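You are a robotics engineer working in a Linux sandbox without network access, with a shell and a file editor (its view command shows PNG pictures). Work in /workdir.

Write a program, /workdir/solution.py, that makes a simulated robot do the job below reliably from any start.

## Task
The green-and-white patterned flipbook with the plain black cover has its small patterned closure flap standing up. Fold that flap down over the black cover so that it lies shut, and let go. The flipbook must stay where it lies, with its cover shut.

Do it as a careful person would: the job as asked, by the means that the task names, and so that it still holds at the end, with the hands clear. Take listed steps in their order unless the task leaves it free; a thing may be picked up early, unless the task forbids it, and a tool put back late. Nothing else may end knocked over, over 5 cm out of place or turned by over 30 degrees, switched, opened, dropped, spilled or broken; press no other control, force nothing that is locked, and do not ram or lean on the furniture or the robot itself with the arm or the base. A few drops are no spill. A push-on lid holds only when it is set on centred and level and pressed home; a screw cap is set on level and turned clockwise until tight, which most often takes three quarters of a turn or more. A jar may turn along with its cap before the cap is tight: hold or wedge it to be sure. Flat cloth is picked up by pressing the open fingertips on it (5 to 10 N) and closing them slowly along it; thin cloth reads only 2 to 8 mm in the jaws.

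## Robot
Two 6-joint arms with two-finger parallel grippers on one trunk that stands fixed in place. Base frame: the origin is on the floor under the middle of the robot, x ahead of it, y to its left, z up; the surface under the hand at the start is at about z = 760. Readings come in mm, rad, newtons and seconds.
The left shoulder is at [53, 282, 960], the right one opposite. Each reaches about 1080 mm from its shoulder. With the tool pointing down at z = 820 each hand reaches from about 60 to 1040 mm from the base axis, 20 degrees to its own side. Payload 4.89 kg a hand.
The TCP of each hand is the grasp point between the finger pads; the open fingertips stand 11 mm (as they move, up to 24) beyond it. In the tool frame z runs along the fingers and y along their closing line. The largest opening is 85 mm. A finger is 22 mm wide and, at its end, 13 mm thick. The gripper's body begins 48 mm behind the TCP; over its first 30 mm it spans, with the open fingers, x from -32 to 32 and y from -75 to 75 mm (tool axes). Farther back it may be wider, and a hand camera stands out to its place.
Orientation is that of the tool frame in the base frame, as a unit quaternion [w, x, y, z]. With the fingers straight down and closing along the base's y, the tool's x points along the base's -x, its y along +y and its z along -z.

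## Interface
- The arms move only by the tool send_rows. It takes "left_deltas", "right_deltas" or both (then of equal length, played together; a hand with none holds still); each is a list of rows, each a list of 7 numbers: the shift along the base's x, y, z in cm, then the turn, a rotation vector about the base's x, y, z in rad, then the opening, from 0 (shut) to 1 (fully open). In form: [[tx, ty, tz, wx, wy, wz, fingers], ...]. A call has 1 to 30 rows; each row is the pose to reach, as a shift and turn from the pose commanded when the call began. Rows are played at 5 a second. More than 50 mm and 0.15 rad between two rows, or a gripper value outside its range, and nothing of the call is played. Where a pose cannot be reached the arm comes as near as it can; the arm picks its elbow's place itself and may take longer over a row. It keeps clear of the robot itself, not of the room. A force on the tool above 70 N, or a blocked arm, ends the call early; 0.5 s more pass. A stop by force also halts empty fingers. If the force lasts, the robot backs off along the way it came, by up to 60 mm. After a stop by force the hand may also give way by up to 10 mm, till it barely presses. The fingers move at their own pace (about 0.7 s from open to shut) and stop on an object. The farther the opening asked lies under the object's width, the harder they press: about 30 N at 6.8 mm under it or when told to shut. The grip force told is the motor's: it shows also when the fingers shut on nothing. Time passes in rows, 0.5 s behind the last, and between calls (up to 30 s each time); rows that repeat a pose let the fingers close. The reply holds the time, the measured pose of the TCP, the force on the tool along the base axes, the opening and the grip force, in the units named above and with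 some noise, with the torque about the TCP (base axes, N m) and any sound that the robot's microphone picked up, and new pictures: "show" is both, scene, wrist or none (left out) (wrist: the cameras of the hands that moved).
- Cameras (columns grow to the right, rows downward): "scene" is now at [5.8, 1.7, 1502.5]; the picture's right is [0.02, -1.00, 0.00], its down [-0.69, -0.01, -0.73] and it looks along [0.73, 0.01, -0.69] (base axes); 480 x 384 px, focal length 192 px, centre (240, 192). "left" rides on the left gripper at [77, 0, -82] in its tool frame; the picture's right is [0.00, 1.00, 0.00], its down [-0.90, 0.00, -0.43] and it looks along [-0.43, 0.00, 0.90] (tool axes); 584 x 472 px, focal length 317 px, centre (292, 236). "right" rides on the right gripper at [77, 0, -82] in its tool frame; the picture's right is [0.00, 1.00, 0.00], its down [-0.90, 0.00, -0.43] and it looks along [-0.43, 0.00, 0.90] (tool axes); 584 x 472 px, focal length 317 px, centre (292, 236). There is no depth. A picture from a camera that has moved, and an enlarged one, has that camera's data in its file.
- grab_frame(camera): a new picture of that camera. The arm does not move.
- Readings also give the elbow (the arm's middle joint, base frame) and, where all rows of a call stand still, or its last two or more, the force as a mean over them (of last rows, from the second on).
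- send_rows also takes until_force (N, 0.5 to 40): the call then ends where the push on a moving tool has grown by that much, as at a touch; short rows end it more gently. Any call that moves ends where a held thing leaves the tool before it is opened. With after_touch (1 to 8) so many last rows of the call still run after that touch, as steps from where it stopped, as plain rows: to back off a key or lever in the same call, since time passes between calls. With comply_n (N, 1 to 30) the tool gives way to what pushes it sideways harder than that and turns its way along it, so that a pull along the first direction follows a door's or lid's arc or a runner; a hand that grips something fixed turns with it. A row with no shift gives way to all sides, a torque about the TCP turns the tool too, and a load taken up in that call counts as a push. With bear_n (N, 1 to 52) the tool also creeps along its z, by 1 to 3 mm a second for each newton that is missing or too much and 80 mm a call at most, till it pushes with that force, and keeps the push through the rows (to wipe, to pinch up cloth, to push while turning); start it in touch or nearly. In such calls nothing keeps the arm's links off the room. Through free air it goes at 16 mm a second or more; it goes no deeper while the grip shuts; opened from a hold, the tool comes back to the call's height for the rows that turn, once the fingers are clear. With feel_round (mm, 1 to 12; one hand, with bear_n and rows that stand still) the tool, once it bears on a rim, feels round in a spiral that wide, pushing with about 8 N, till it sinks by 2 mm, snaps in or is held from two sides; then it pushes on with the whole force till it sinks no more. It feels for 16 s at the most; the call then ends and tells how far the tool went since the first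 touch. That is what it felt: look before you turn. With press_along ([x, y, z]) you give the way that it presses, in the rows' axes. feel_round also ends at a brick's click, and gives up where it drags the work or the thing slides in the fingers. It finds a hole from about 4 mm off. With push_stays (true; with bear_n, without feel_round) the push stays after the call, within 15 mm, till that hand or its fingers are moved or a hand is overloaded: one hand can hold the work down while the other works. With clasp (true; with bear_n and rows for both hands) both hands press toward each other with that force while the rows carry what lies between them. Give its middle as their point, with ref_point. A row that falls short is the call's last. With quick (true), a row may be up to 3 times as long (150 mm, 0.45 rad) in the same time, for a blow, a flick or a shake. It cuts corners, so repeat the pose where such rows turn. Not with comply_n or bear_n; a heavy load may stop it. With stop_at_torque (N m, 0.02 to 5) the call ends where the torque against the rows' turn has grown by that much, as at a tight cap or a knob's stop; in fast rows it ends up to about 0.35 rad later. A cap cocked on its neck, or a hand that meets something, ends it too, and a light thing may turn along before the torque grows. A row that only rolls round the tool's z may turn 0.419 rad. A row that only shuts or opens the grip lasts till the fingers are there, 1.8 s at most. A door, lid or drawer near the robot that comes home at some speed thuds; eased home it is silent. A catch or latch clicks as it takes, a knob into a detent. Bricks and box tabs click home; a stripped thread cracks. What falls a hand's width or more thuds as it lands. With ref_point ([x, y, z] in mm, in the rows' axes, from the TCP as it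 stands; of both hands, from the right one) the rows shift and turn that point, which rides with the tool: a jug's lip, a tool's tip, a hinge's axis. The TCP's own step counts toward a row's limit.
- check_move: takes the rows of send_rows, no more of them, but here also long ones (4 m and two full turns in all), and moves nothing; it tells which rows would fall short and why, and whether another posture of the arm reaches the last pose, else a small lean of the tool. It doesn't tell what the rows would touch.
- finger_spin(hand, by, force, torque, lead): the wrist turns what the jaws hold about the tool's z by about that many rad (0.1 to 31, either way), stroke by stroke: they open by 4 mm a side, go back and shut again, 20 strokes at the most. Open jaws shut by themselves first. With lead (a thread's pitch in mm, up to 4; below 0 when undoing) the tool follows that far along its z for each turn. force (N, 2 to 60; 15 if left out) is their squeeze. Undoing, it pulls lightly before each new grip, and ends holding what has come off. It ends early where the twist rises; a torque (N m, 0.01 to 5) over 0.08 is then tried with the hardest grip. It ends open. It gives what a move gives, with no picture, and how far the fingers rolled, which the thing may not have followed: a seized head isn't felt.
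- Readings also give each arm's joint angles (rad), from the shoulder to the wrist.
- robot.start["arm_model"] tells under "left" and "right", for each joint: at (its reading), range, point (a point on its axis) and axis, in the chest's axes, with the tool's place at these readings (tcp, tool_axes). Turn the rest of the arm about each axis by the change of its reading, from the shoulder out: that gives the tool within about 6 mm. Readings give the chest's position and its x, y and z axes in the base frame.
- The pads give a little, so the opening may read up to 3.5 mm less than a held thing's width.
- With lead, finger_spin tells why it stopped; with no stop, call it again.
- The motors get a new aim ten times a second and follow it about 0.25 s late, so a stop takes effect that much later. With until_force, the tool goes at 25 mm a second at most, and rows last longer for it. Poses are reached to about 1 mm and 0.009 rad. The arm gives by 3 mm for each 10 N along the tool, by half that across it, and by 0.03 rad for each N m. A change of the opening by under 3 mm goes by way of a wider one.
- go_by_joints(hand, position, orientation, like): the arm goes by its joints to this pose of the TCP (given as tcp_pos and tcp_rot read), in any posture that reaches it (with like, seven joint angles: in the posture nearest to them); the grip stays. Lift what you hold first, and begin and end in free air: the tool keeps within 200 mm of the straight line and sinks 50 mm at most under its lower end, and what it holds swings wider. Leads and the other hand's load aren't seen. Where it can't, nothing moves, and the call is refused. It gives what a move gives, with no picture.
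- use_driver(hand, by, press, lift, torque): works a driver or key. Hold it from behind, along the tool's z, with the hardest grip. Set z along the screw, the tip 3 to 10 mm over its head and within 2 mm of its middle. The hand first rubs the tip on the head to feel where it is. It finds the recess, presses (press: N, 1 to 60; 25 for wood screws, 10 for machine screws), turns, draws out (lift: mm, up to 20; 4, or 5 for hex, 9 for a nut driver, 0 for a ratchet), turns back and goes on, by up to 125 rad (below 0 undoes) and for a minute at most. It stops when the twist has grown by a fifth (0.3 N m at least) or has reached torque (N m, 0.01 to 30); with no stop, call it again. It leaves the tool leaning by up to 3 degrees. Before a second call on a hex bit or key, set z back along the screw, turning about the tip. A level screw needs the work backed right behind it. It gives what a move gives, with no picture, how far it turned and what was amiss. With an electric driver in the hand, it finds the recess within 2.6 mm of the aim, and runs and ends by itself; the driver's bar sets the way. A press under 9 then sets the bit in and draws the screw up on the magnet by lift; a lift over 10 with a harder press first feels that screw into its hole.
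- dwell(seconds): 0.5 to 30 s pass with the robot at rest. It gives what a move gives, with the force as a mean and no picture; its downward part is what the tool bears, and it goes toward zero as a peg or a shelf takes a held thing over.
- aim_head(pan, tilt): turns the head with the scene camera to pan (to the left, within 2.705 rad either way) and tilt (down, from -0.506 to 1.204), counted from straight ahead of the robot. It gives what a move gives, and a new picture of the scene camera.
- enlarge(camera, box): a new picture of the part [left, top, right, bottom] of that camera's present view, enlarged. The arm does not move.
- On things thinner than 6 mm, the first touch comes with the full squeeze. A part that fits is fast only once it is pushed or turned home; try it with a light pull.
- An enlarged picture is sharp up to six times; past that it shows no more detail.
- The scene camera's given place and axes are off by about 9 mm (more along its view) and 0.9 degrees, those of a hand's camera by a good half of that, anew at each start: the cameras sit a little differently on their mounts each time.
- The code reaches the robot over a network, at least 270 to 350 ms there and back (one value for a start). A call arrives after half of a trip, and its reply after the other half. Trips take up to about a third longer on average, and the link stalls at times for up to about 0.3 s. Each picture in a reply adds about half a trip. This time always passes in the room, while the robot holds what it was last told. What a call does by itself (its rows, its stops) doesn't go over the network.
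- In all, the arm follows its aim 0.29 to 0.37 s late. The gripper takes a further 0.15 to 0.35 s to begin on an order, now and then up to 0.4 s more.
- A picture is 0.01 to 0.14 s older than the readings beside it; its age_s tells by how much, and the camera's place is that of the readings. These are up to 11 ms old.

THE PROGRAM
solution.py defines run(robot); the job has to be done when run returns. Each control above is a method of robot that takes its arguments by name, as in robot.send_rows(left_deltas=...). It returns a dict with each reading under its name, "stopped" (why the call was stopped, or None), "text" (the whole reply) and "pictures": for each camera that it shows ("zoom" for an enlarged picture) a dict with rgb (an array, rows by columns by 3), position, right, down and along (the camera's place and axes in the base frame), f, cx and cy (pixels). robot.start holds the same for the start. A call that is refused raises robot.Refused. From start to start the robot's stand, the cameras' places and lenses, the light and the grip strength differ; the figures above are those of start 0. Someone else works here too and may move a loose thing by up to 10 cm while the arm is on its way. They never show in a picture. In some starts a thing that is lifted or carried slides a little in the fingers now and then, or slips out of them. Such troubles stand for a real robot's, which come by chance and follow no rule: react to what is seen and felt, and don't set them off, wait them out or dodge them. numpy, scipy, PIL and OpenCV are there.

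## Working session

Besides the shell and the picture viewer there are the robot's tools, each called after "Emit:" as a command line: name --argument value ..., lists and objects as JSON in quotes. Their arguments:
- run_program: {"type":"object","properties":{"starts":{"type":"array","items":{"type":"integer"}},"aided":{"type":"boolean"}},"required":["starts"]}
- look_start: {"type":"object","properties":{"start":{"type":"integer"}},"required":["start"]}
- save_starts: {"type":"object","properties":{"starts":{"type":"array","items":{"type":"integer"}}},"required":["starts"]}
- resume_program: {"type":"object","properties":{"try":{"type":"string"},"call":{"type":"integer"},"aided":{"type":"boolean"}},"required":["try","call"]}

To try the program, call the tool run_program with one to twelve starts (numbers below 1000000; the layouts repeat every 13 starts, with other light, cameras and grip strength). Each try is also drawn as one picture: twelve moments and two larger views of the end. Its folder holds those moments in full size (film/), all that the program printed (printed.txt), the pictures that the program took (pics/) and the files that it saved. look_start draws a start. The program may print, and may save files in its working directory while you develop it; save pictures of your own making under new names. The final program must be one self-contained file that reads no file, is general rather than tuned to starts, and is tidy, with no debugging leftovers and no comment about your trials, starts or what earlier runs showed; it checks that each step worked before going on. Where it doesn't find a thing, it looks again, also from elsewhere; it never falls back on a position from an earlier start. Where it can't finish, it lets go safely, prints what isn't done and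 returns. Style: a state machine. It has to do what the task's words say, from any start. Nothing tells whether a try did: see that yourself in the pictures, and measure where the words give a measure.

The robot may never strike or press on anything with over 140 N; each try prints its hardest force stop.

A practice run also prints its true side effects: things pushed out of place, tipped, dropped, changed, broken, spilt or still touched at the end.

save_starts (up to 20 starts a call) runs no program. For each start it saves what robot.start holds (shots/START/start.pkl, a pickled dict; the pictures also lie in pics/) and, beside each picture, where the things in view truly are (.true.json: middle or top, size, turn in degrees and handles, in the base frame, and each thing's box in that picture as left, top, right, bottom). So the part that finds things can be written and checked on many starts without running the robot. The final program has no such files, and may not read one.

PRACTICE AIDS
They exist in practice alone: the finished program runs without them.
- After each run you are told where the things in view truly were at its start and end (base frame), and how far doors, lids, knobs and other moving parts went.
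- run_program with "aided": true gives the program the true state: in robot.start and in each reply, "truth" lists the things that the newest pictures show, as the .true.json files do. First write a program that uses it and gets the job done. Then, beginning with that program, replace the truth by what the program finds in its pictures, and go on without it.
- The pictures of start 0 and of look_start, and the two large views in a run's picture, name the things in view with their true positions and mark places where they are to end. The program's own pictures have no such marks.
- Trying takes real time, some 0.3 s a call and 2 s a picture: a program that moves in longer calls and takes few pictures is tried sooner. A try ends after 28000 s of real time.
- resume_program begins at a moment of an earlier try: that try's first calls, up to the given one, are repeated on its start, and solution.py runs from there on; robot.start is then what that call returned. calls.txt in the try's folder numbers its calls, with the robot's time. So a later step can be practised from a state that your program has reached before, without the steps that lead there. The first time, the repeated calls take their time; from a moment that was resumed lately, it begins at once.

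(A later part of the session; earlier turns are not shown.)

View /workdir/runs/003_start0/film.png

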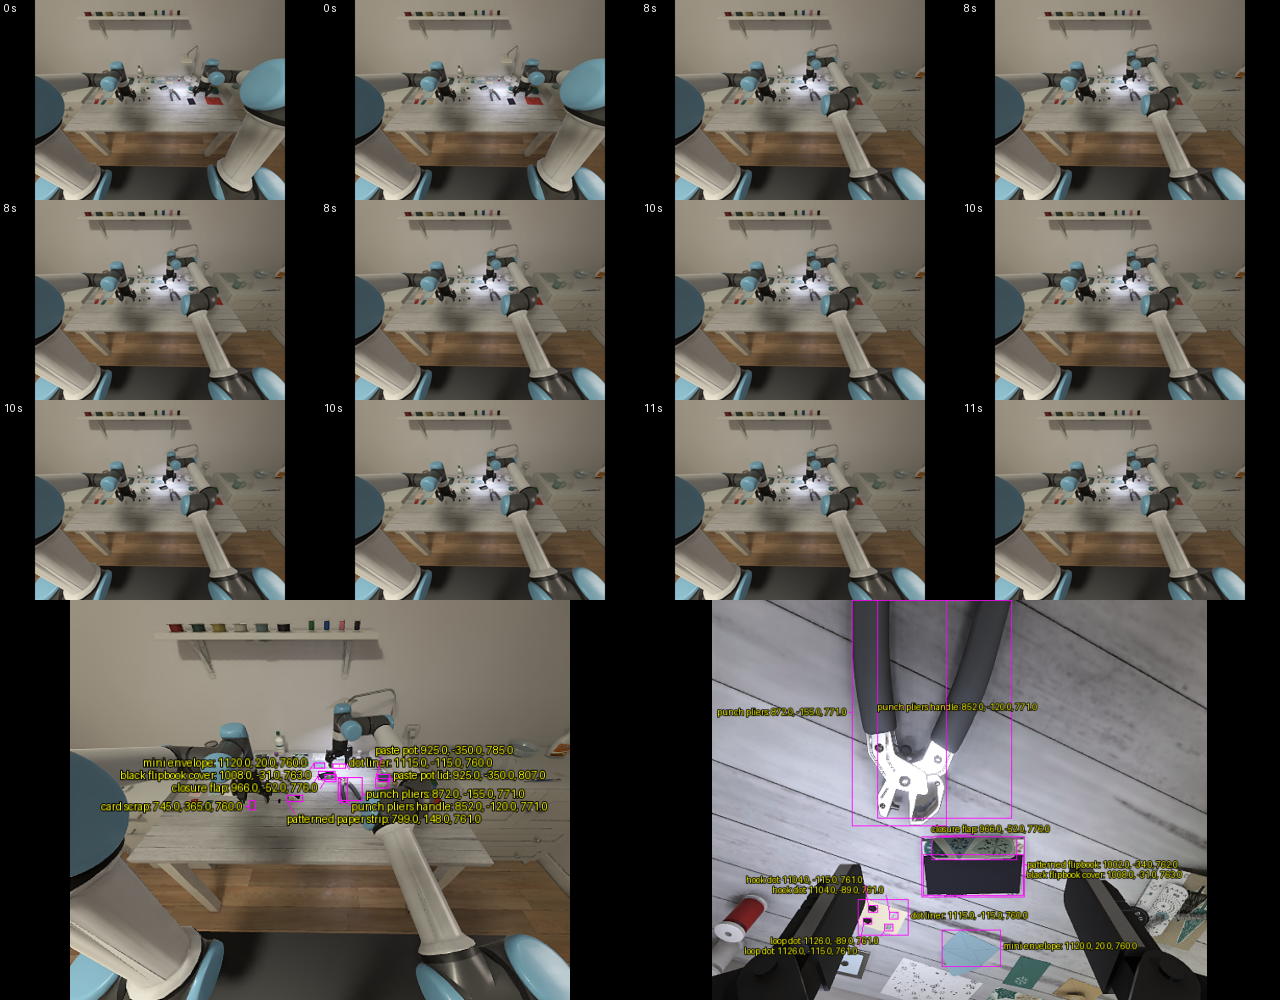

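```bash
cd /workdir/runs/003_start0; ls . pics film; cat calls.txt | cut -c1-200; grep -v "^\[{" printed.txt | cut -c1-400
```

```text
.:
calls.txt
film
film.png
pics
printed.txt
solution.py

film:
00_0s.png
01_0s.png
02_8s.png
03_8s.png
04_8s.png
05_8s.png
06_10s.png
07_10s.png
08_10s.png
09_10s.png
10_11s.png
11_11s.png

pics:
000_left.json
000_left.png
000_right.json
000_right.png
000_scene.json
000_scene.png
001_zoom.json
001_zoom.png
002_zoom.json
002_zoom.png
013_right.json
013_right.png
013_scene.json
013_scene.png
014_zoom.json
014_zoom.png
015_right.json
015_right.png
015_scene.json
015_scene.png
016_zoom.json
016_zoom.png
1 0.3 s enlarge
2 0.8 s enlarge
3 1.4 s check_move
4 1.8 s check_move
5 2.1 s check_move
6 2.5 s check_move
7 2.9 s check_move
8 3.2 s check_move
9 3.6 s check_move
10 4.0 s check_move
11 4.3 s check_move
12 4.7 s check_move
13 7.8 s send_rows
14 8.6 s enlarge
15 10.0 s send_rows
16 10.8 s enlarge
6.00 times; it has an f, cx and cy of its own
right 0 right hand would fall short: row 1 (row 1: joint 3 at its end (1 is at the shoulder); short by 63.0 mm and 0.0 rad; no clear posture reaches the last pose from here)
right 26 right hand would fall short: row 1 (row 1: joint 3 at its end (1 is at the shoulder); short by 63.0 mm and 0.07 rad; no clear posture reaches the last pose from here)
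right -64 right hand would fall short: row 1 (row 1: joint 3 at its end (1 is at the shoulder); short by 63.0 mm and 0.14 rad; no clear posture reaches the last pose from here)
right 116 right hand would fall short: row 1 (row 1: joint 3 at its end (1 is at the shoulder); short by 63.0 mm and 0.262 rad; no clear posture reaches the last pose from here)
right -154 right hand would fall short: row 1 (row 1: joint 3 at its end (1 is at the shoulder); short by 64.0 mm and 0.367 rad; no clear posture reaches the last pose from here)
left 0 left hand would fall short: row 1 (row 1: joint 3 at its end (1 is at the shoulder); short by 109.0 mm and 0.0 rad; no clear posture reaches the last pose from here)
left 26 left hand would fall short: row 1 (row 1: joint 3 at its end (1 is at the shoulder); short by 109.0 mm and 0.105 rad; no clear posture reaches the last pose from here)
left -64 left hand would fall short: row 1 (row 1: joint 3 at its end (1 is at the shoulder); short by 109.0 mm and 0.227 rad; no clear posture reaches the last pose from here)
left 116 left hand would fall short: row 1 (row 1: joint 3 at its end (1 is at the shoulder); short by 107.0 mm and 0.401 rad; no clear posture reaches the last pose from here)
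left -154 left hand would fall short: row 1 (row 1: joint 3 at its end (1 is at the shoulder); short by 109.0 mm and 0.541 rad; no clear posture reaches the last pose from here)
clock: 7.8
left_tcp_pos: [566.9, 259.2, 960.7]
left_tcp_rot: [0.0, 0.0, 1.0, 0.0]
left_contact_force: [0.3, 0.5, 0.2]
left_ft_torque: [0.03, -0.02, 0.0]
left_grip_width: 85.1
left_finger_force: 0.1
left_joint angles: [0.052, 0.154, 0.0, 1.887, 2.04, 1.571, 0.052]
left_elbow: [124.8, 410.7, 1379.1]
right_tcp_pos: [902.0, -91.2, 914.9]
right_tcp_rot: [0.003, -0.208, 0.978, 0.0]
right_contact_force: [0.1, -0.8, -0.4]
right_ft_torque: [0.03, -0.03, 0.01]
right_grip_width: 85.2
right_finger_force: 0.1
right_joint angles: [0.223, 1.319, 0.0, 0.019, 1.344, 1.573, -0.195]
right_elbow: [459.5, -320.9, 1066.2]
right hand out of reach, approached as far as the arm can: row 10 (row 10: joint 3 at its end (1 is at the shoulder); short by 31.0 mm and 0.035 rad)
right joints allow a turn about the tool's z of: [3.142, -2.793]
the right wrist leant on something, up to 10 N
chest position: [-0.3, 0.0, 960.0]
chest axes: [[1.0, 0.0001, 0.0001], [-0.0001, 1.0, 0.0], [-0.0001, 0.0, 1.0]]
head pan, tilt: [0.019, 0.757]
clock: 10.0
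left_tcp_pos: [567.1, 259.1, 960.6]
left_tcp_rot: [0.0, 0.0, 1.0, 0.0]
left_contact_force: [0.0, 0.3, -0.2]
left_ft_torque: [-0.02, -0.03, -0.03]
left_grip_width: 85.1
left_finger_force: 0.0
left_joint angles: [0.052, 0.154, 0.0, 1.887, 2.04, 1.571, 0.052]
left_elbow: [124.8, 410.7, 1379.1]
right_tcp_pos: [904.1, -89.6, 910.6]
right_tcp_rot: [0.005, -0.208, 0.978, -0.001]
right_contact_force: [-0.2, -0.2, 0.5]
right_ft_torque: [0.01, -0.02, 0.0]
right_grip_width: 85.2
right_finger_force: 0.1
right_joint angles: [0.225, 1.325, 0.0, 0.019, 1.354, 1.573, -0.194]
right_elbow: [460.4, -320.1, 1064.5]
right hand out of reach, approached as far as the arm can: row 1 (row 1: joint 3 at its end (1 is at the shoulder); short by 29.0 mm and 0.017 rad)
right joints allow a turn about the tool's z of: [3.142, -2.793]
chest position: [-0.2, 0.0, 960.0]
chest axes: [[1.0, 0.0, 0.0], [0.0, 1.0, 0.0], [0.0, 0.0, 1.0]]
head pan, tilt: [0.019, 0.757]
```

View /workdir/runs/003_start0/pics/001_zoom.png

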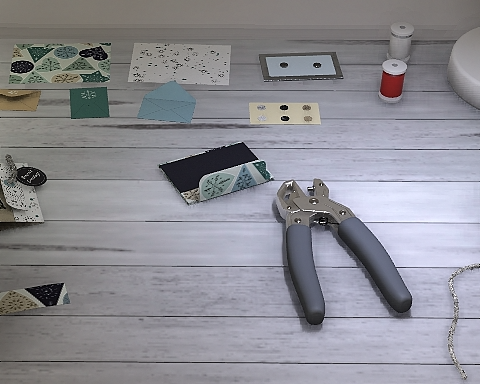

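View /workdir/runs/003_start0/pics/002_zoom.png

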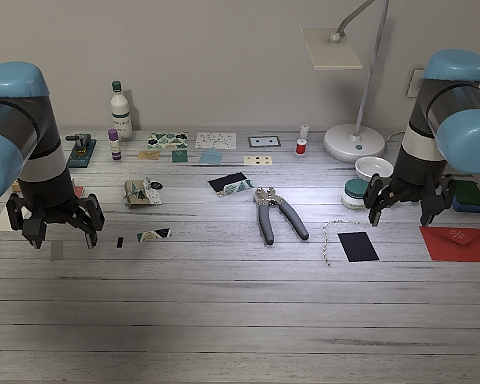

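View /workdir/runs/003_start0/pics/016_zoom.png

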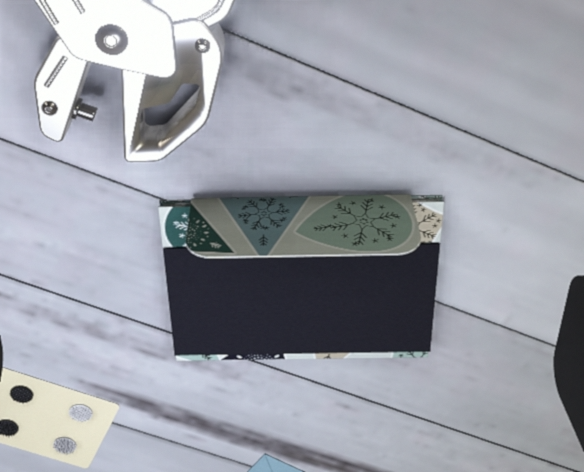

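```bash
cd /workdir; cat > dev/lib.py <<'EOF'
import numpy as np, pickle
from scipy.spatial.transform import Rotation as Rot

def quat2R(q): return Rot.from_quat([q[1],q[2],q[3],q[0]])
def R2quat(R):
    q=R.as_quat(); return [q[3],q[0],q[1],q[2]]
def proj(p, X):
    d=np.asarray(X,float)-p['position']; z=d@p['along']
    return np.array([p['cx']+p['f']*(d@p['right'])/z, p['cy']+p['f']*(d@p['down'])/z])
DOWN=quat2R([0,0,1,0])
def toolR(az,tilt,roll=180):
    return Rot.from_euler('z',az,degrees=True)*Rot.from_euler('y',-tilt,degrees=True)*DOWN*Rot.from_euler('z',roll,degrees=True)
class Arm:
    def __init__(s,robot,hand):
        s.robot=robot; s.hand=hand; r=robot.start
        s.p=np.array(r[hand+'_tcp_pos'],float); s.R=quat2R(r[hand+'_tcp_rot']); s.r=r; s.grip=1.0
    def play(s,poses,grip=None,**kw):
        if grip is not None: s.grip=grip
        for i in range(0,len(poses),30):
            ch=poses[i:i+30]
            rows=[[float(v) for v in list((np.asarray(p)-s.p)/10)+list((R*s.R.inv()).as_rotvec())+[s.grip]] for p,R in ch]
            k=dict(kw)
            if i+30<len(poses): k.pop('show',None)
            s.r=s.robot.send_rows(**{s.hand+'_deltas':rows},**k)
            if s.r['stopped']:
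                print('STOPPED',s.r['stopped'])
                s.p=np.array(s.r[s.hand+'_tcp_pos'],float); s.R=quat2R(s.r[s.hand+'_tcp_rot']); break
            s.p,s.R=np.array(ch[-1][0],float),ch[-1][1]
        for l in s.r['text'].split('\n'):
            if not l.startswith(('left_','right_','chest','head','clock','truth')) and 'joints allow' not in l: print('  NOTE',l[:300])
        return s.r
    def line(s,p,R=None,step=40,rstep=0.12):
        R=s.R if R is None else R
        d=np.asarray(p,float)-s.p; w=(R*s.R.inv()).as_rotvec()
        n=int(max(1,np.ceil(np.linalg.norm(d)/step),np.ceil(np.linalg.norm(w)/rstep)))
        return [(s.p+d*k/n,Rot.from_rotvec(w*k/n)*s.R) for k in range(1,n+1)]
    def go(s,p,R=None,step=40,grip=None,**kw):
        return s.play(s.line(p,R,step),grip,**kw)
    def roll(s,a,grip=None):
        n=int(np.ceil(abs(a)/0.35))
        for half in range(2):
            m=(n+1)//2
            s.play([(s.p,s.R*Rot.from_rotvec([0,0,a/2*k/m])) for k in range(1,m+1)],grip)
    def st(s):
        h=s.hand; r=s.r
        return f"t={r['clock']} tcp={r[h+'_tcp_pos']} err={np.round(np.array(r[h+'_tcp_pos'])-s.p,1)} F={r[h+'_contact_force']} q={r[h+'_joint angles']}"
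def truth(r,name):
    for t in r.get('truth',[]):
        if t['name']==name: return t
def tell(r):
    f=truth(r,'closure flap'); b=truth(r,'black flipbook cover')
    return f"flap={f and (f['now'],f['pivot'],f['axis'])} cover={b and (b['now'],b['pivot'])}"
EOF
cat > dev/e2.py <<'EOF'
def run(robot):
    r=robot.start
    fl=truth(r,'closure flap'); P=np.array(fl['pivot']); ax=np.array(fl['axis']); ax/=np.linalg.norm(ax)
    fw=np.array([-ax[1],ax[0],0]); az=np.degrees(np.arctan2(fw[1],fw[0])); up=np.array([0,0,1.])
    L=Arm(robot,'left'); A=Arm(robot,'right')
    p0,R0=L.p.copy(),L.R
    r=L.go([680,200,1080],toolR(-45,65,0),show='both'); print(L.st())
    L.go(p0,R0)
    A.roll(np.pi-0.1,0.0) if False else None
    q7=r['right_joint angles'][6]
    A.roll(-2.6,0.0); print(A.st())
    R=toolR(az+5,45)
    def tcp(edge): return edge-R.apply([-11,0,24])
    A.go([650,-230,900],R); print(A.st())
    r=A.go(tcp(P-40*fw+70*up),R,show='both'); print(A.st(),tell(r))
    r=A.go(tcp(P-25*fw+12*up),R,step=15,show='both'); print(A.st(),tell(r))
    for d in [-18,-14,-10,-6,-2,2]:
        r=A.go(tcp(P+d*fw+12*up),R,step=2,show='wrist'); print(d,A.st(),tell(r))
    r=A.go(tcp(P-25*fw+30*up),R,step=10,show='wrist'); print(A.st(),tell(r))
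    robot.dwell(seconds=3); r=robot.grab_frame(camera='right'); print(tell(r))
EOF
cat dev/lib.py dev/e2.py > solution.py
python3 - <<'EOF'
exec(open('/workdir/dev/lib.py').read())
print(toolR(0,45).as_matrix().round(2))
EOF
```

```text
[[ 0.71  0.    0.71]
 [ 0.   -1.   -0.  ]
 [ 0.71  0.   -0.71]]
```

```bash
cd /workdir; sed -i 's/A.roll(-2.6,0.0)/A.roll(2.6,0.0)/' dev/e2.py; cat dev/lib.py dev/e2.py > solution.py
```

```text
(no output)
```

Emit:
run_program --starts '[0]' --aided true

```text
start 0: the program ran to its end; ended at 36 s after 16 calls; force stops 0; side effects: none; picture: runs/004_start0/film.png
truly, at the start (base frame, mm): closure flap middle [966.0, -52.0, 776.0], turned to 85.0 degrees (shut 0.0, open 178.0); backing card middle [765.0, -325.0, 760.0], turned -84.0 degrees; white yarn middle [807.0, -287.0, 762.0]; card scrap middle [745.0, 365.0, 760.0], turned -76.0 degrees; black card strip middle [773.0, 225.0, 760.0]; paste pot lid middle [925.0, -350.0, 807.0], turned -90.0 degrees; patterned paper strip middle [799.0, 148.0, 761.0]; mailing envelope middle [775.0, -565.0, 760.0], turned -93.0 degrees; paste pot middle [925.0, -350.0, 785.0], turned -90.0 degrees; punch pliers middle [872.0, -155.0, 771.0], turned -69.0 degrees; felt dauber middle [920.0, -430.0, 795.0], turned -90.0 degrees; red envelope flap middle [809.0, -567.0, 764.0], turned to 7.0 degrees (shut 0.0, open 175.0); punch pliers handle middle [852.0, -120.0, 771.0], turned to -0.0 degrees (shut 0.0, open 19.0); gift tag middle [745.0, 520.0, 760.0], turned 8.0 degrees; white chenille tie middle [915.0, 227.0, 763.0]; corner rounder lever middle [926.0, 395.0, 809.0], turned to -0.0 degrees (shut 0.0, open 16.0)
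truly, at the end (base frame, mm): closure flap middle [976.0, -47.0, 775.0], turned to 57.5 degrees (shut 0.0, open 178.0); patterned flipbook middle [1006.0, -32.0, 762.0], turned -89.0 degrees; black flipbook cover middle [1012.0, -29.0, 763.0], turned to -0.0 degrees (shut 0.0, open 178.0); punch pliers handle middle [852.0, -120.0, 771.0], turned to -0.0 degrees (shut 0.0, open 19.0); punch pliers middle [872.0, -155.0, 771.0], turned -69.0 degrees; hook dot middle [1104.0, -89.0, 761.0], turned -90.0 degrees; hook dot middle [1104.0, -115.0, 761.0], turned -90.0 degrees; hook dot middle [1104.0, -141.0, 761.0], turned -90.0 degrees; dot liner middle [1115.0, -115.0, 760.0], turned -90.0 degrees; loop dot middle [1126.0, -89.0, 761.0], turned -90.0 degrees; loop dot middle [1126.0, -115.0, 761.0], turned -90.0 degrees; loop dot middle [1126.0, -141.0, 761.0], turned -90.0 degrees; mini envelope middle [1120.0, 20.0, 760.0], turned -99.0 degrees; blue envelope flap middle [1149.0, 15.0, 765.0], turned to 150.0 degrees (shut 0.0, open 175.0); round greeting tag middle [987.0, 163.0, 764.0], turned -74.0 degrees; finished flipbook flap middle [961.0, 178.0, 770.0], turned to -0.0 degrees (shut -8.0, open 150.0)
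truly, parts that move: closure flap turns from 0 (shut) to 178 (open) degrees: 85 at the start, 57.5 to 85 on the way, 57.5 at the end; red envelope flap turns from 0 (shut) to 175 (open) degrees: 7 at the start, 7 to 7 on the way, 7 at the end; punch pliers handle turns from 0 (shut) to 19 (open) degrees: -0 at the start, -0 to -0 on the way, -0 at the end; corner rounder lever turns from 0 (shut) to 16 (open) degrees: -0 at the start, -0 to -0 on the way, -0 at the end; finished flipbook cover turns from 0 (shut) to 160 (open) degrees: -0 at the start, -0 to -0 on the way, -0 at the end; black flipbook cover turns from 0 (shut) to 178 (open) degrees: -0 at the start, -0 to -0 on the way, -0 at the end; blue envelope flap turns from 0 (shut) to 175 (open) degrees: 150 at the start, 150 to 150 on the way, 150 at the end; finished flipbook flap turns from -8 (shut) to 150 (open) degrees: -0 at the start, -0 to -0 on the way, -0 at the end
t=3.3 tcp=[679.8, 200.2, 1080.0] err=[-0.2  0.2  0. ] F=[0.4, -0.7, -0.2] q=[-0.152, 0.243, 0.0, 2.082, 3.227, 0.75, -0.525]
t=10.8 tcp=[641.7, -335.1, 949.8] err=[0.1 0.  0.1] F=[-0.6, 1.0, -0.7] q=[-0.086, 0.291, 0.0, 1.744, 2.032, 1.569, 2.517]
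t=13.2 tcp=[649.2, -229.3, 899.3] err=[-0.8  0.7 -0.7] F=[0.8, 0.3, -0.6] q=[-0.07, 0.405, 0.0, 2.234, 3.325, 1.157, 2.684]
t=15.9 tcp=[922.9, -74.1, 857.6] err=[-0.3 -0.8  0.9] F=[0.1, 0.5, 0.0] q=[0.169, 1.0, 0.0, 1.192, 2.939, 1.312, 2.873] flap=(85.0, [967.0, -51.0, 762.0], [0.44, -0.9, 0.0]) cover=(-0.0, [1031.0, -20.0, 762.0])
t=18.0 tcp=[937.3, -66.4, 798.7] err=[ 0.6  0.3 -0. ] F=[-0.4, -0.2, -0.5] q=[0.176, 1.126, 0.0, 1.108, 2.986, 1.318, 2.88] flap=(85.0, [967.0, -51.0, 762.0], [0.44, -0.9, 0.0]) cover=(-0.0, [1031.0, -20.0, 762.0])
-18 t=20.3 tcp=[943.1, -63.9, 800.0] err=[ 0.1 -0.3  1.3] F=[0.5, -0.1, 0.7] q=[0.178, 1.138, 0.0, 1.079, 2.969, 1.319, 2.882] flap=(85.0, [967.0, -51.0, 762.0], [0.44, -0.9, 0.0]) cover=(-0.0, [1031.0, -20.0, 762.0])
-14 t=22.1 tcp=[945.9, -61.6, 799.1] err=[-0.6  0.3  0.4] F=[0.8, 0.4, 0.3] q=[0.18, 1.147, 0.0, 1.061, 2.96, 1.321, 2.882] flap=(81.8, [967.0, -51.0, 762.0], [0.44, -0.9, 0.0]) cover=(-0.0, [1032.0, -20.0, 762.0])
-10 t=23.7 tcp=[949.9, -59.7, 799.2] err=[-0.2  0.4  0.5] F=[0.4, -0.5, 0.0] q=[0.182, 1.157, 0.0, 1.038, 2.948, 1.323, 2.883] flap=(75.4, [968.0, -51.0, 762.0], [0.44, -0.9, 0.0]) cover=(-0.0, [1033.0, -19.0, 762.0])
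-6 t=25.5 tcp=[954.6, -57.7, 799.1] err=[0.9 0.7 0.4] F=[0.4, -0.3, 0.1] q=[0.183, 1.168, 0.0, 1.012, 2.934, 1.323, 2.885] flap=(68.0, [969.0, -50.0, 762.0], [0.44, -0.9, 0.0]) cover=(-0.0, [1034.0, -18.0, 762.0])
-2 t=27.3 tcp=[957.5, -55.6, 797.8] err=[ 0.2  1.  -0.9] F=[0.2, -0.7, -0.2] q=[0.185, 1.178, 0.0, 0.995, 2.925, 1.325, 2.885] flap=(61.6, [970.0, -50.0, 762.0], [0.45, -0.9, 0.0]) cover=(-0.0, [1034.0, -18.0, 762.0])
2 t=28.9 tcp=[960.7, -54.6, 797.9] err=[-0.2  0.3 -0.8] F=[0.3, 0.1, 0.5] q=[0.185, 1.185, 0.0, 0.977, 2.916, 1.325, 2.887] flap=(57.5, [971.0, -50.0, 762.0], [0.45, -0.89, 0.0]) cover=(-0.0, [1035.0, -18.0, 762.0])
t=31.0 tcp=[936.9, -66.3, 815.4] err=[ 0.2  0.4 -1.3] F=[0.3, -0.3, -0.2] q=[0.176, 1.1, 0.0, 1.115, 2.967, 1.319, 2.88] flap=(57.5, [971.0, -50.0, 762.0], [0.45, -0.89, 0.0]) cover=(-0.0, [1035.0, -18.0, 762.0])
flap=(57.5, [971.0, -50.0, 762.0], [0.45, -0.89, 0.0]) cover=(-0.0, [1035.0, -18.0, 762.0])
```

View /workdir/runs/004_start0/film.png

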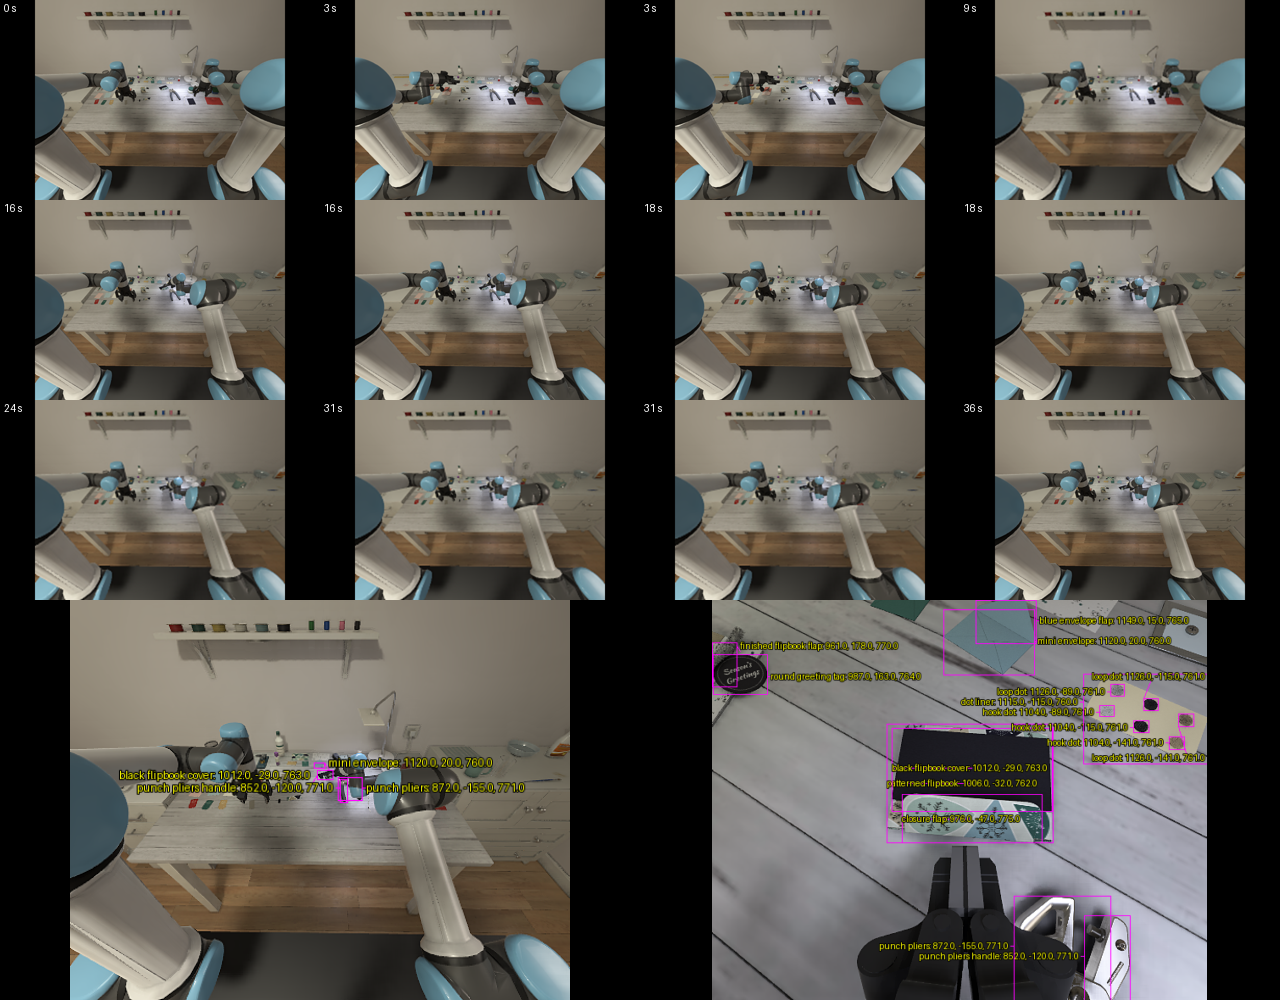

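```bash
cd /workdir/runs/004_start0; ls pics/*.png; cat > /workdir/dev/mont.py <<'EOF'
import sys
from PIL import Image
out=sys.argv[1]; cols=int(sys.argv[2]); fs=sys.argv[3:]
ims=[Image.open(f).convert('RGB') for f in fs]
w=max(i.width for i in ims); h=max(i.height for i in ims)
W=Image.new('RGB',(w*cols,h*((len(ims)+cols-1)//cols)))
for k,i in enumerate(ims): W.paste(i,(w*(k%cols),h*(k//cols)))
W.save(out)
EOF
python3 /workdir/dev/mont.py /workdir/pics/m.png 2 pics/001_left.png pics/006_right.png pics/007_right.png pics/016_right.png
```

```text
pics/000_left.png
pics/000_right.png
pics/000_scene.png
pics/001_left.png
pics/001_scene.png
pics/007_right.png
pics/007_scene.png
pics/008_right.png
pics/008_scene.png
pics/009_right.png
pics/010_right.png
pics/011_right.png
pics/013_right.png
pics/014_right.png
pics/015_right.png
pics/016_right.png
pics/019_right.pngTraceback (most recent call last):
  File "/workdir/dev/mont.py", line 4, in <module>
    ims=[Image.open(f).convert('RGB') for f in fs]
         ~~~~~~~~~~^^^
    fp = builtins.open(filename, "rb")
FileNotFoundError: [Errno 2] No such file or directory: 'pics/006_right.png'
```

View /workdir/pics/m.png

```text
The path /workdir/pics/m.png does not exist. Please provide a valid path.
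```

```bash
cd /workdir/runs/004_start0; python3 /workdir/dev/mont.py /workdir/pics/m.png 2 pics/001_left.png pics/007_right.png pics/008_right.png pics/015_right.png; cat pics/001_left.json pics/001_scene.json pics/007_right.json; cat calls.txt
```

```text
{"position": [603.2, 274.2, 1044.6], "right": [0.7095, 0.7047, 0.0011], "down": [-0.006, 0.0044, 1.0], "along": [0.7047, -0.7095, 0.0073], "f": 316.8, "cx": 292.0, "cy": 236.0, "age_s": 0.039}{"position": [5.9, 1.7, 1502.5], "right": [0.0187, -0.9998, 0.0], "down": [-0.687, -0.0128, -0.7265], "along": [0.7264, 0.0136, -0.6871], "f": 191.5, "cx": 240.0, "cy": 192.0, "age_s": 0.024}{"position": [920.7, -75.4, 969.3], "right": [0.5124, -0.8587, 0.0001], "down": [-0.8107, -0.4838, -0.33], "along": [0.2833, 0.169, -0.944], "f": 316.8, "cx": 292.0, "cy": 236.0, "age_s": 0.027}1 3.3 s send_rows
2 7.1 s send_rows
3 8.9 s send_rows
4 10.8 s send_rows
5 13.2 s send_rows
6 15.9 s send_rows
7 18.0 s send_rows
8 20.3 s send_rows
9 22.1 s send_rows
10 23.7 s send_rows
11 25.5 s send_rows
12 27.3 s send_rows
13 28.9 s send_rows
14 31.0 s send_rows
15 35.0 s dwell
16 35.4 s grab_frame
```

View /workdir/pics/m.png

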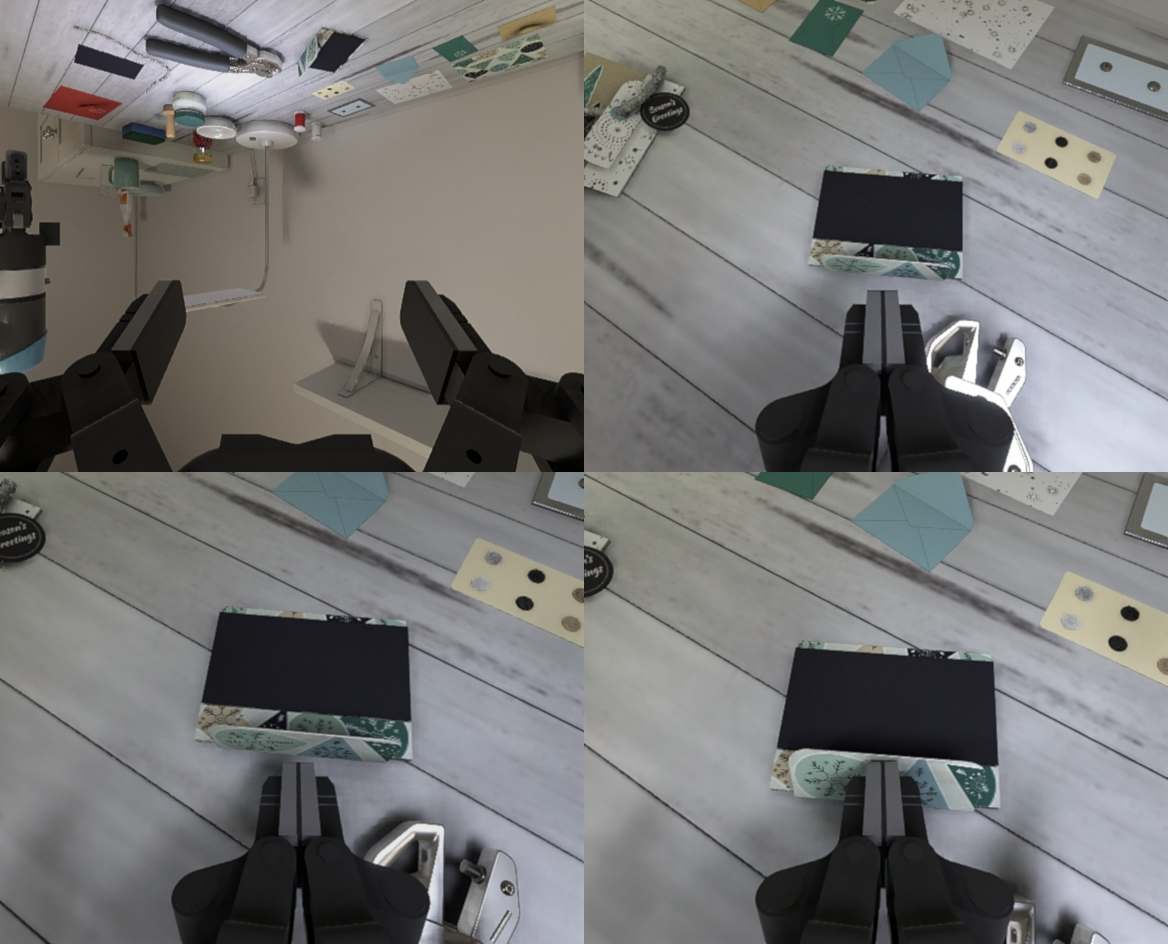

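```bash
cd /workdir; cat > dev/e3.py <<'EOF'
def run(robot):
    r=robot.start
    fl=truth(r,'closure flap'); P=np.array(fl['pivot']); ax=np.array(fl['axis']); ax/=np.linalg.norm(ax)
    fw=np.array([-ax[1],ax[0],0]); az=np.degrees(np.arctan2(fw[1],fw[0])); up=np.array([0,0,1.])
    A=Arm(robot,'right')
    A.roll(2.6,0.0); print(A.st())
    R=toolR(az,45)
    def tcp(edge): return edge-R.apply([-11,0,24])
    A.go([650,-230,900],R); print(A.st())
    r=A.go(tcp(P-40*fw+70*up),R,show='wrist'); print(A.st(),tell(r))
    r=A.go(tcp(P-12*fw+28*up),R,step=15,show='wrist'); print(A.st(),tell(r))
    for d,h in [(-3.1,23.7),(3.7,21.3),(9.8,17.1),(13.4,13.4),(17,8),(19,5)]:
        r=A.go(tcp(P+d*fw+h*up),R,step=1.5,show='wrist'); print(d,h,A.st(),tell(r))
    r=A.go(tcp(P+19*fw-4*up),R,step=0.8,until_force=3,show='wrist'); print(A.st(),tell(r))
    print(r['text'][:1200])
    r=robot.dwell(seconds=1); print(r['right_contact_force'], r['right_tcp_pos'], np.array(r['right_tcp_pos'])+R.apply([-11,0,24])-P)
    r=A.go(tcp(P+19*fw+25*up),R,step=4,show='wrist'); print(A.st(),tell(r))
    r=A.go(tcp(P-25*fw+40*up),R,step=10,show='wrist'); print(A.st(),tell(r))
    for k in range(3):
        robot.dwell(seconds=10); r=robot.grab_frame(camera='right'); print(tell(r))
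EOF
cat dev/lib.py dev/e3.py > solution.py
```

```text
(no output)
```

Emit:
run_program --starts '[0]' --aided true

```text
start 0: the program ran to its end; ended at 68 s after 21 calls; force stops 0; side effects: none; picture: runs/005_start0/film.png
truly, at the start (base frame, mm): closure flap middle [966.0, -52.0, 776.0], turned to 85.0 degrees (shut 0.0, open 178.0); backing card middle [765.0, -325.0, 760.0], turned -84.0 degrees; white yarn middle [807.0, -287.0, 762.0]; card scrap middle [745.0, 365.0, 760.0], turned -76.0 degrees; black card strip middle [773.0, 225.0, 760.0]; paste pot lid middle [925.0, -350.0, 807.0], turned -90.0 degrees; patterned paper strip middle [799.0, 148.0, 761.0]; mailing envelope middle [775.0, -565.0, 760.0], turned -93.0 degrees; paste pot middle [925.0, -350.0, 785.0], turned -90.0 degrees; punch pliers middle [872.0, -155.0, 771.0], turned -69.0 degrees; felt dauber middle [920.0, -430.0, 795.0], turned -90.0 degrees; red envelope flap middle [809.0, -567.0, 764.0], turned to 7.0 degrees (shut 0.0, open 175.0); punch pliers handle middle [852.0, -120.0, 771.0], turned to -0.0 degrees (shut 0.0, open 19.0); gift tag middle [745.0, 520.0, 760.0], turned 8.0 degrees; white chenille tie middle [915.0, 227.0, 763.0]; corner rounder lever middle [926.0, 395.0, 809.0], turned to -0.0 degrees (shut 0.0, open 16.0)
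truly, at the end (base frame, mm): closure flap middle [979.0, -45.0, 764.0], turned to -0.0 degrees (shut 0.0, open 178.0); patterned flipbook middle [1002.0, -34.0, 762.0], turned -90.0 degrees; black flipbook cover middle [1009.0, -31.0, 763.0], turned to -0.0 degrees (shut 0.0, open 178.0); punch pliers handle middle [852.0, -120.0, 771.0], turned to -0.0 degrees (shut 0.0, open 19.0); punch pliers middle [872.0, -155.0, 771.0], turned -69.0 degrees; hook dot middle [1104.0, -89.0, 761.0], turned -90.0 degrees; hook dot middle [1104.0, -115.0, 761.0], turned -90.0 degrees; hook dot middle [1104.0, -141.0, 761.0], turned -90.0 degrees; dot liner middle [1115.0, -115.0, 760.0], turned -90.0 degrees; loop dot middle [1126.0, -89.0, 761.0], turned -90.0 degrees; loop dot middle [1126.0, -115.0, 761.0], turned -90.0 degrees; loop dot middle [1126.0, -141.0, 761.0], turned -90.0 degrees; mini envelope middle [1120.0, 20.0, 760.0], turned -99.0 degrees; blue envelope flap middle [1149.0, 15.0, 765.0], turned to 150.0 degrees (shut 0.0, open 175.0); round greeting tag middle [987.0, 163.0, 764.0], turned -74.0 degrees; finished flipbook flap middle [961.0, 178.0, 770.0], turned to -0.0 degrees (shut -8.0, open 150.0)
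truly, parts that move: closure flap turns from 0 (shut) to 178 (open) degrees: 85 at the start, -0 to 85 on the way, -0 at the end; red envelope flap turns from 0 (shut) to 175 (open) degrees: 7 at the start, 7 to 7 on the way, 7 at the end; punch pliers handle turns from 0 (shut) to 19 (open) degrees: -0 at the start, -0 to -0 on the way, -0 at the end; corner rounder lever turns from 0 (shut) to 16 (open) degrees: -0 at the start, -0 to -0 on the way, -0 at the end; black flipbook cover turns from 0 (shut) to 178 (open) degrees: -0 at the start, -0 to -0 on the way, -0 at the end; blue envelope flap turns from 0 (shut) to 175 (open) degrees: 150 at the start, 150 to 150 on the way, 150 at the end; finished flipbook flap turns from -8 (shut) to 150 (open) degrees: -0 at the start, -0 to -0 on the way, -0 at the end; green envelope flap turns from 0 (shut) to 175 (open) degrees: -0 at the start, -0 to -0 on the way, -0 at the end
, 791.8] err=[0.1 0.3 0.1] F=[0.5, 0.4, -1.0] q=[0.209, 1.239, 0.0, 0.883, 2.89, 1.401, 2.965] flap=(6.2, [967.0, -51.0, 762.0], [0.44, -0.9, 0.0]) cover=(-0.0, [1032.0, -20.0, 762.0])
STOPPED stopped in row 8 (right hand): the force on the tool changed by as much as was asked; the commanded pose now lies on the row's line, as far along as the tool got
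  NOTE heard: thud
  NOTE stopped in row 8 (right hand): the force on the tool changed by as much as was asked; the commanded pose now lies on the row's line, as far along as the tool got
t=26.5 tcp=[975.9, -46.5, 789.4] err=[0. 0. 0.] F=[0.4, 0.6, 1.3] q=[0.209, 1.243, 0.0, 0.881, 2.892, 1.401, 2.965] flap=(-0.0, [967.0, -51.0, 762.0], [0.44, -0.9, 0.0]) cover=(-0.0, [1032.0, -20.0, 762.0])
clock: 26.5
left_tcp_pos: [567.1, 259.1, 960.6]
left_tcp_rot: [0.0, 0.0, 1.0, 0.0]
left_contact_force: [-0.3, 0.2, -0.7]
left_ft_torque: [-0.01, 0.02, 0.02]
left_grip_width: 85.1
left_finger_force: 0.1
left_joint angles: [0.052, 0.154, 0.0, 1.887, 2.04, 1.571, 0.052]
left_elbow: [124.8, 410.7, 1379.1]
right_tcp_pos: [975.9, -46.5, 789.4]
right_tcp_rot: [-0.084, 0.9, 0.209, 0.373]
right_contact_force: [0.4, 0.6, 1.3]
right_ft_torque: [-0.01, 0.01, 0.01]
right_grip_width: 0.3
right_finger_force: 20.4
right_joint angles: [0.209, 1.243, 0.0, 0.881, 2.892, 1.401, 2.965]
right_elbow: [455.9, -328.8, 1096.1]
right joints allow a turn about the tool's z of: [0.0, -5.934]
chest position: [-0.2, 0.0, 960.0]
chest axes: [[1.0, 0.0, 0.0], [0.0, 1.0, 0.0], [0.0, 0.0, 1.0]]
head pan, tilt: [0.019, 0.757]
heard: thud
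stopped in row 8 (right hand): the force on the tool changed by as much as was asked; the commanded pose now lies on the row's line, as far along as the tool got
[-0.5, 0.4, 0.3] [975.8, -46.5, 789.5] [17.05829776  8.53739002  2.75126266]
t=30.8 tcp=[976.4, -46.5, 811.3] err=[ 0.6  0.2 -0.4] F=[0.6, 0.1, 0.5] q=[0.208, 1.21, 0.0, 0.89, 2.871, 1.395, 2.969] flap=(-0.0, [967.0, -51.0, 762.0], [0.44, -0.9, 0.0]) cover=(-0.0, [1032.0, -20.0, 762.0])
t=33.0 tcp=[936.0, -65.9, 826.2] err=[-0.3  0.1 -0.5] F=[0.4, -0.4, 0.3] q=[0.194, 1.08, 0.0, 1.126, 2.976, 1.384, 2.958] flap=(-0.0, [967.0, -51.0, 762.0], [0.44, -0.9, 0.0]) cover=(-0.0, [1032.0, -20.0, 762.0])
flap=(-0.0, [967.0, -51.0, 762.0], [0.44, -0.9, 0.0]) cover=(-0.0, [1032.0, -20.0, 762.0])
flap=(-0.0, [967.0, -51.0, 762.0], [0.44, -0.9, 0.0]) cover=(-0.0, [1032.0, -20.0, 762.0])
flap=(-0.0, [967.0, -51.0, 762.0], [0.44, -0.9, 0.0]) cover=(-0.0, [1032.0, -20.0, 762.0])
```

```bash
cd /workdir/runs/005_start0; head -12 printed.txt | cut -c1-300; ls pics/*.png | tail -5; python3 /workdir/dev/mont.py /workdir/pics/m.png 2 $(ls pics/*right.png | sed -n '4p;7p;10p;12p')
```

```text
t=3.6 tcp=[641.7, -334.8, 949.8] err=[0.1 0.3 0.1] F=[-0.6, 0.0, 0.3] q=[-0.086, 0.291, 0.0, 1.744, 2.032, 1.569, 2.519]
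t=6.0 tcp=[649.3, -229.9, 901.3] err=[-0.7  0.1  1.3] F=[-0.4, 0.2, 0.3] q=[-0.042, 0.403, 0.0, 2.238, 3.36, 1.232, 2.773]
t=8.6 tcp=[922.7, -71.5, 856.7] err=[-0.1  1.1 -0. ] F=[-0.3, 0.0, 0.3] q=[0.192, 1.002, 0.0, 1.192, 2.957, 1.389, 2.95] flap=(85.0, [967.0, -51.0, 762.0], [0.44, -0.9, 0.0]) cover=(-0.0, [1031.0, -20.0, 762.0])
t=10.6 tcp=[948.5, -61.0, 814.3] err=[ 0.5 -0.7 -0.4] F=[0.7, 0.2, -0.5] q=[0.199, 1.127, 0.0, 1.056, 2.95, 1.395, 2.957] flap=(85.0, [967.0, -51.0, 762.0], [0.44, -0.9, 0.0]) cover=(-0.0, [1031.0, -20.0, 762.0])
-3.1 23.7 t=13.3 tcp=[955.8, -56.3, 810.8] err=[-0.2  0.1  0.4] F=[0.0, 0.1, 0.3] q=[0.202, 1.154, 0.0, 1.012, 2.932, 1.396, 2.958] flap=(78.8, [967.0, -51.0, 762.0], [0.44, -0.9, 0.0]) cover=(-0.0, [1031.0, -20.0, 762.0])
3.7 21.3 t=15.5 tcp=[962.2, -53.3, 807.7] err=[ 0.1  0.1 -0.3] F=[-0.9, 0.0, -0.1] q=[0.204, 1.175, 0.0, 0.974, 2.916, 1.398, 2.96] flap=(63.0, [967.0, -51.0, 762.0], [0.44, -0.9, 0.0]) cover=(-0.0, [1031.0, -20.0, 762.0])
9.8 17.1 t=17.8 tcp=[967.4, -50.4, 804.5] err=[-0.1  0.3  0.7] F=[0.3, 0.0, -0.7] q=[0.208, 1.194, 0.0, 0.942, 2.904, 1.4, 2.962] flap=(50.1, [967.0, -51.0, 762.0], [0.44, -0.9, 0.0]) cover=(-0.0, [1031.0, -20.0, 762.0])
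13.4 13.4 t=19.8 tcp=[970.3, -49.6, 800.8] err=[-0.5 -0.4  0.7] F=[1.6, -0.1, 0.3] q=[0.208, 1.208, 0.0, 0.922, 2.899, 1.4, 2.962] flap=(38.6, [967.0, -51.0, 762.0], [0.44, -0.9, 0.0]) cover=(-0.0, [1031.0, -20.0, 762.0])
17 8 t=21.9 tcp=[973.6, -47.5, 794.4] err=[-0.4  0.1 -0.3] F=[0.3, -0.2, -0.9] q=[0.209, 1.227, 0.0, 0.899, 2.894, 1.401, 2.964] flap=(15.3, [967.0, -51.0, 762.0], [0.44, -0.9, 0.0]) cover=(-0.0, [1032.0, -20.0, 762.0])
19 5 t=23.8 tcp=[975.9, -46.4, 791.8] err=[0.1 0.3 0.1] F=[0.5, 0.4, -1.0] q=[0.209, 1.239, 0.0, 0.883, 2.89, 1.401, 2.965] flap=(6.2, [967.0, -51.0, 762.0], [0.44, -0.9, 0.0]) cover=(-0.0, [1032.0, -20.0, 762.0])
STOPPED stopped in row 8 (right hand): the force on the tool changed by as much as was asked; the commanded pose now lies on the row's line, as far along as the tool got
  NOTE heard: thud
pics/018_right.png
pics/019_right.png
pics/023_right.png
pics/026_right.png
pics/029_right.png
```

View /workdir/pics/m.png

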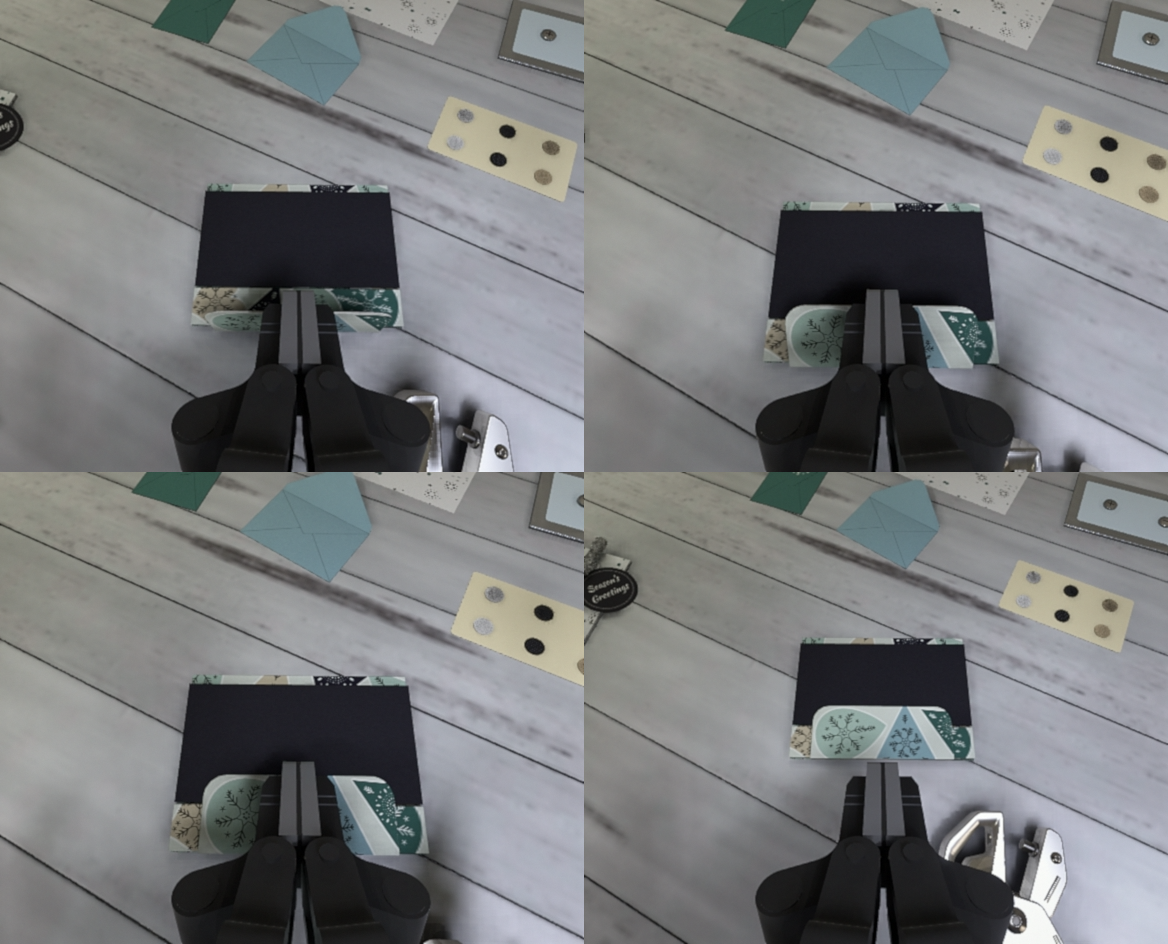

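```bash
cd /workdir; cat > dev/e4.py <<'EOF'
def run(robot):
    LOG=[]
    def keep(tag,r):
        for c,p in r['pictures'].items():
            LOG.append(dict(tag=tag,cam=c,pic=p,truth=r.get('truth'),tcp=r.get('right_tcp_pos'),rot=r.get('right_tcp_rot')))
    def frame(r):
        fl=truth(r,'closure flap'); P=np.array(fl['pivot']); ax=np.array(fl['axis']); ax/=np.linalg.norm(ax)
        fw=np.array([-ax[1],ax[0],0]); return P,fw,np.degrees(np.arctan2(fw[1],fw[0]))
    up=np.array([0,0,1.])
    r=robot.aim_head(pan=0.0,tilt=0.68); keep('wide',r)
    if not truth(r,'closure flap'): r=robot.start
    P,fw,az=frame(r); print('first',tell(r))
    u=proj(LOG[0]['pic'],P+35*fw)
    def zoom(tag,w,du=0):
        keep(tag,robot.enlarge(camera='scene',box=[int(u[0]+du-w/2),int(u[1]-w*.4),int(u[0]+du+w/2),int(u[1]+w*.4)]))
    zoom('z6',80); zoom('z3',160); zoom('z3r',160,90); zoom('z3l',160,-90)
    A=Arm(robot,'right')
    A.go([560,-300,950],grip=0.0)
    A.roll(2.6,0.0)
    R=toolR(az,45)
    def tcp(edge): return edge-R.apply([-11,0,24])
    r=A.go([620,-260,880],R,show='wrist'); keep('stage',r)
    r=A.go(tcp(P-85*fw+70*up),R,show='wrist'); keep('far',r); print('far',tell(r))
    if truth(r,'closure flap'): P,fw,az=frame(r); R=toolR(az,45)
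    r=A.go(tcp(P-22*fw+36*up),R,step=20,show='wrist'); keep('near',r); print('near',tell(r))
    P,fw,az=frame(r); R=toolR(az,45)
    ps=[]
    W=np.array([(-10,27),(-3.1,23.7),(3.7,21.3),(9.8,17.1),(13.4,13.4),(17,8),(19,6)])
    A.go(tcp(P+W[0,0]*fw+W[0,1]*up),R,step=8)
    for a,b in zip(W[:-1],W[1:]):
        for k in range(1,5):
            d,h=a+(b-a)*k/4; ps.append((tcp(P+d*fw+h*up),R))
    r=A.play(ps)
    r=A.go(tcp(P+19*fw-2*up),R,step=0.4,until_force=3); print(np.round(np.array(r['right_tcp_pos'])+R.apply([-11,0,24])-P,1))
    r=A.go(tcp(P+15*fw+25*up),R,step=6)
    r=A.go(tcp(P-22*fw+36*up),R,step=15,show='wrist'); keep('near2',r); print('near2',tell(r))
    r=A.go(tcp(P-85*fw+70*up),R,show='wrist'); keep('far2',r)
    r=A.go([620,-260,880],R)
    zoom('z6end',80)
    pickle.dump(LOG,open('log.pkl','wb'))
EOF
cat dev/lib.py dev/e4.py > solution.py
```

```text
(no output)
```

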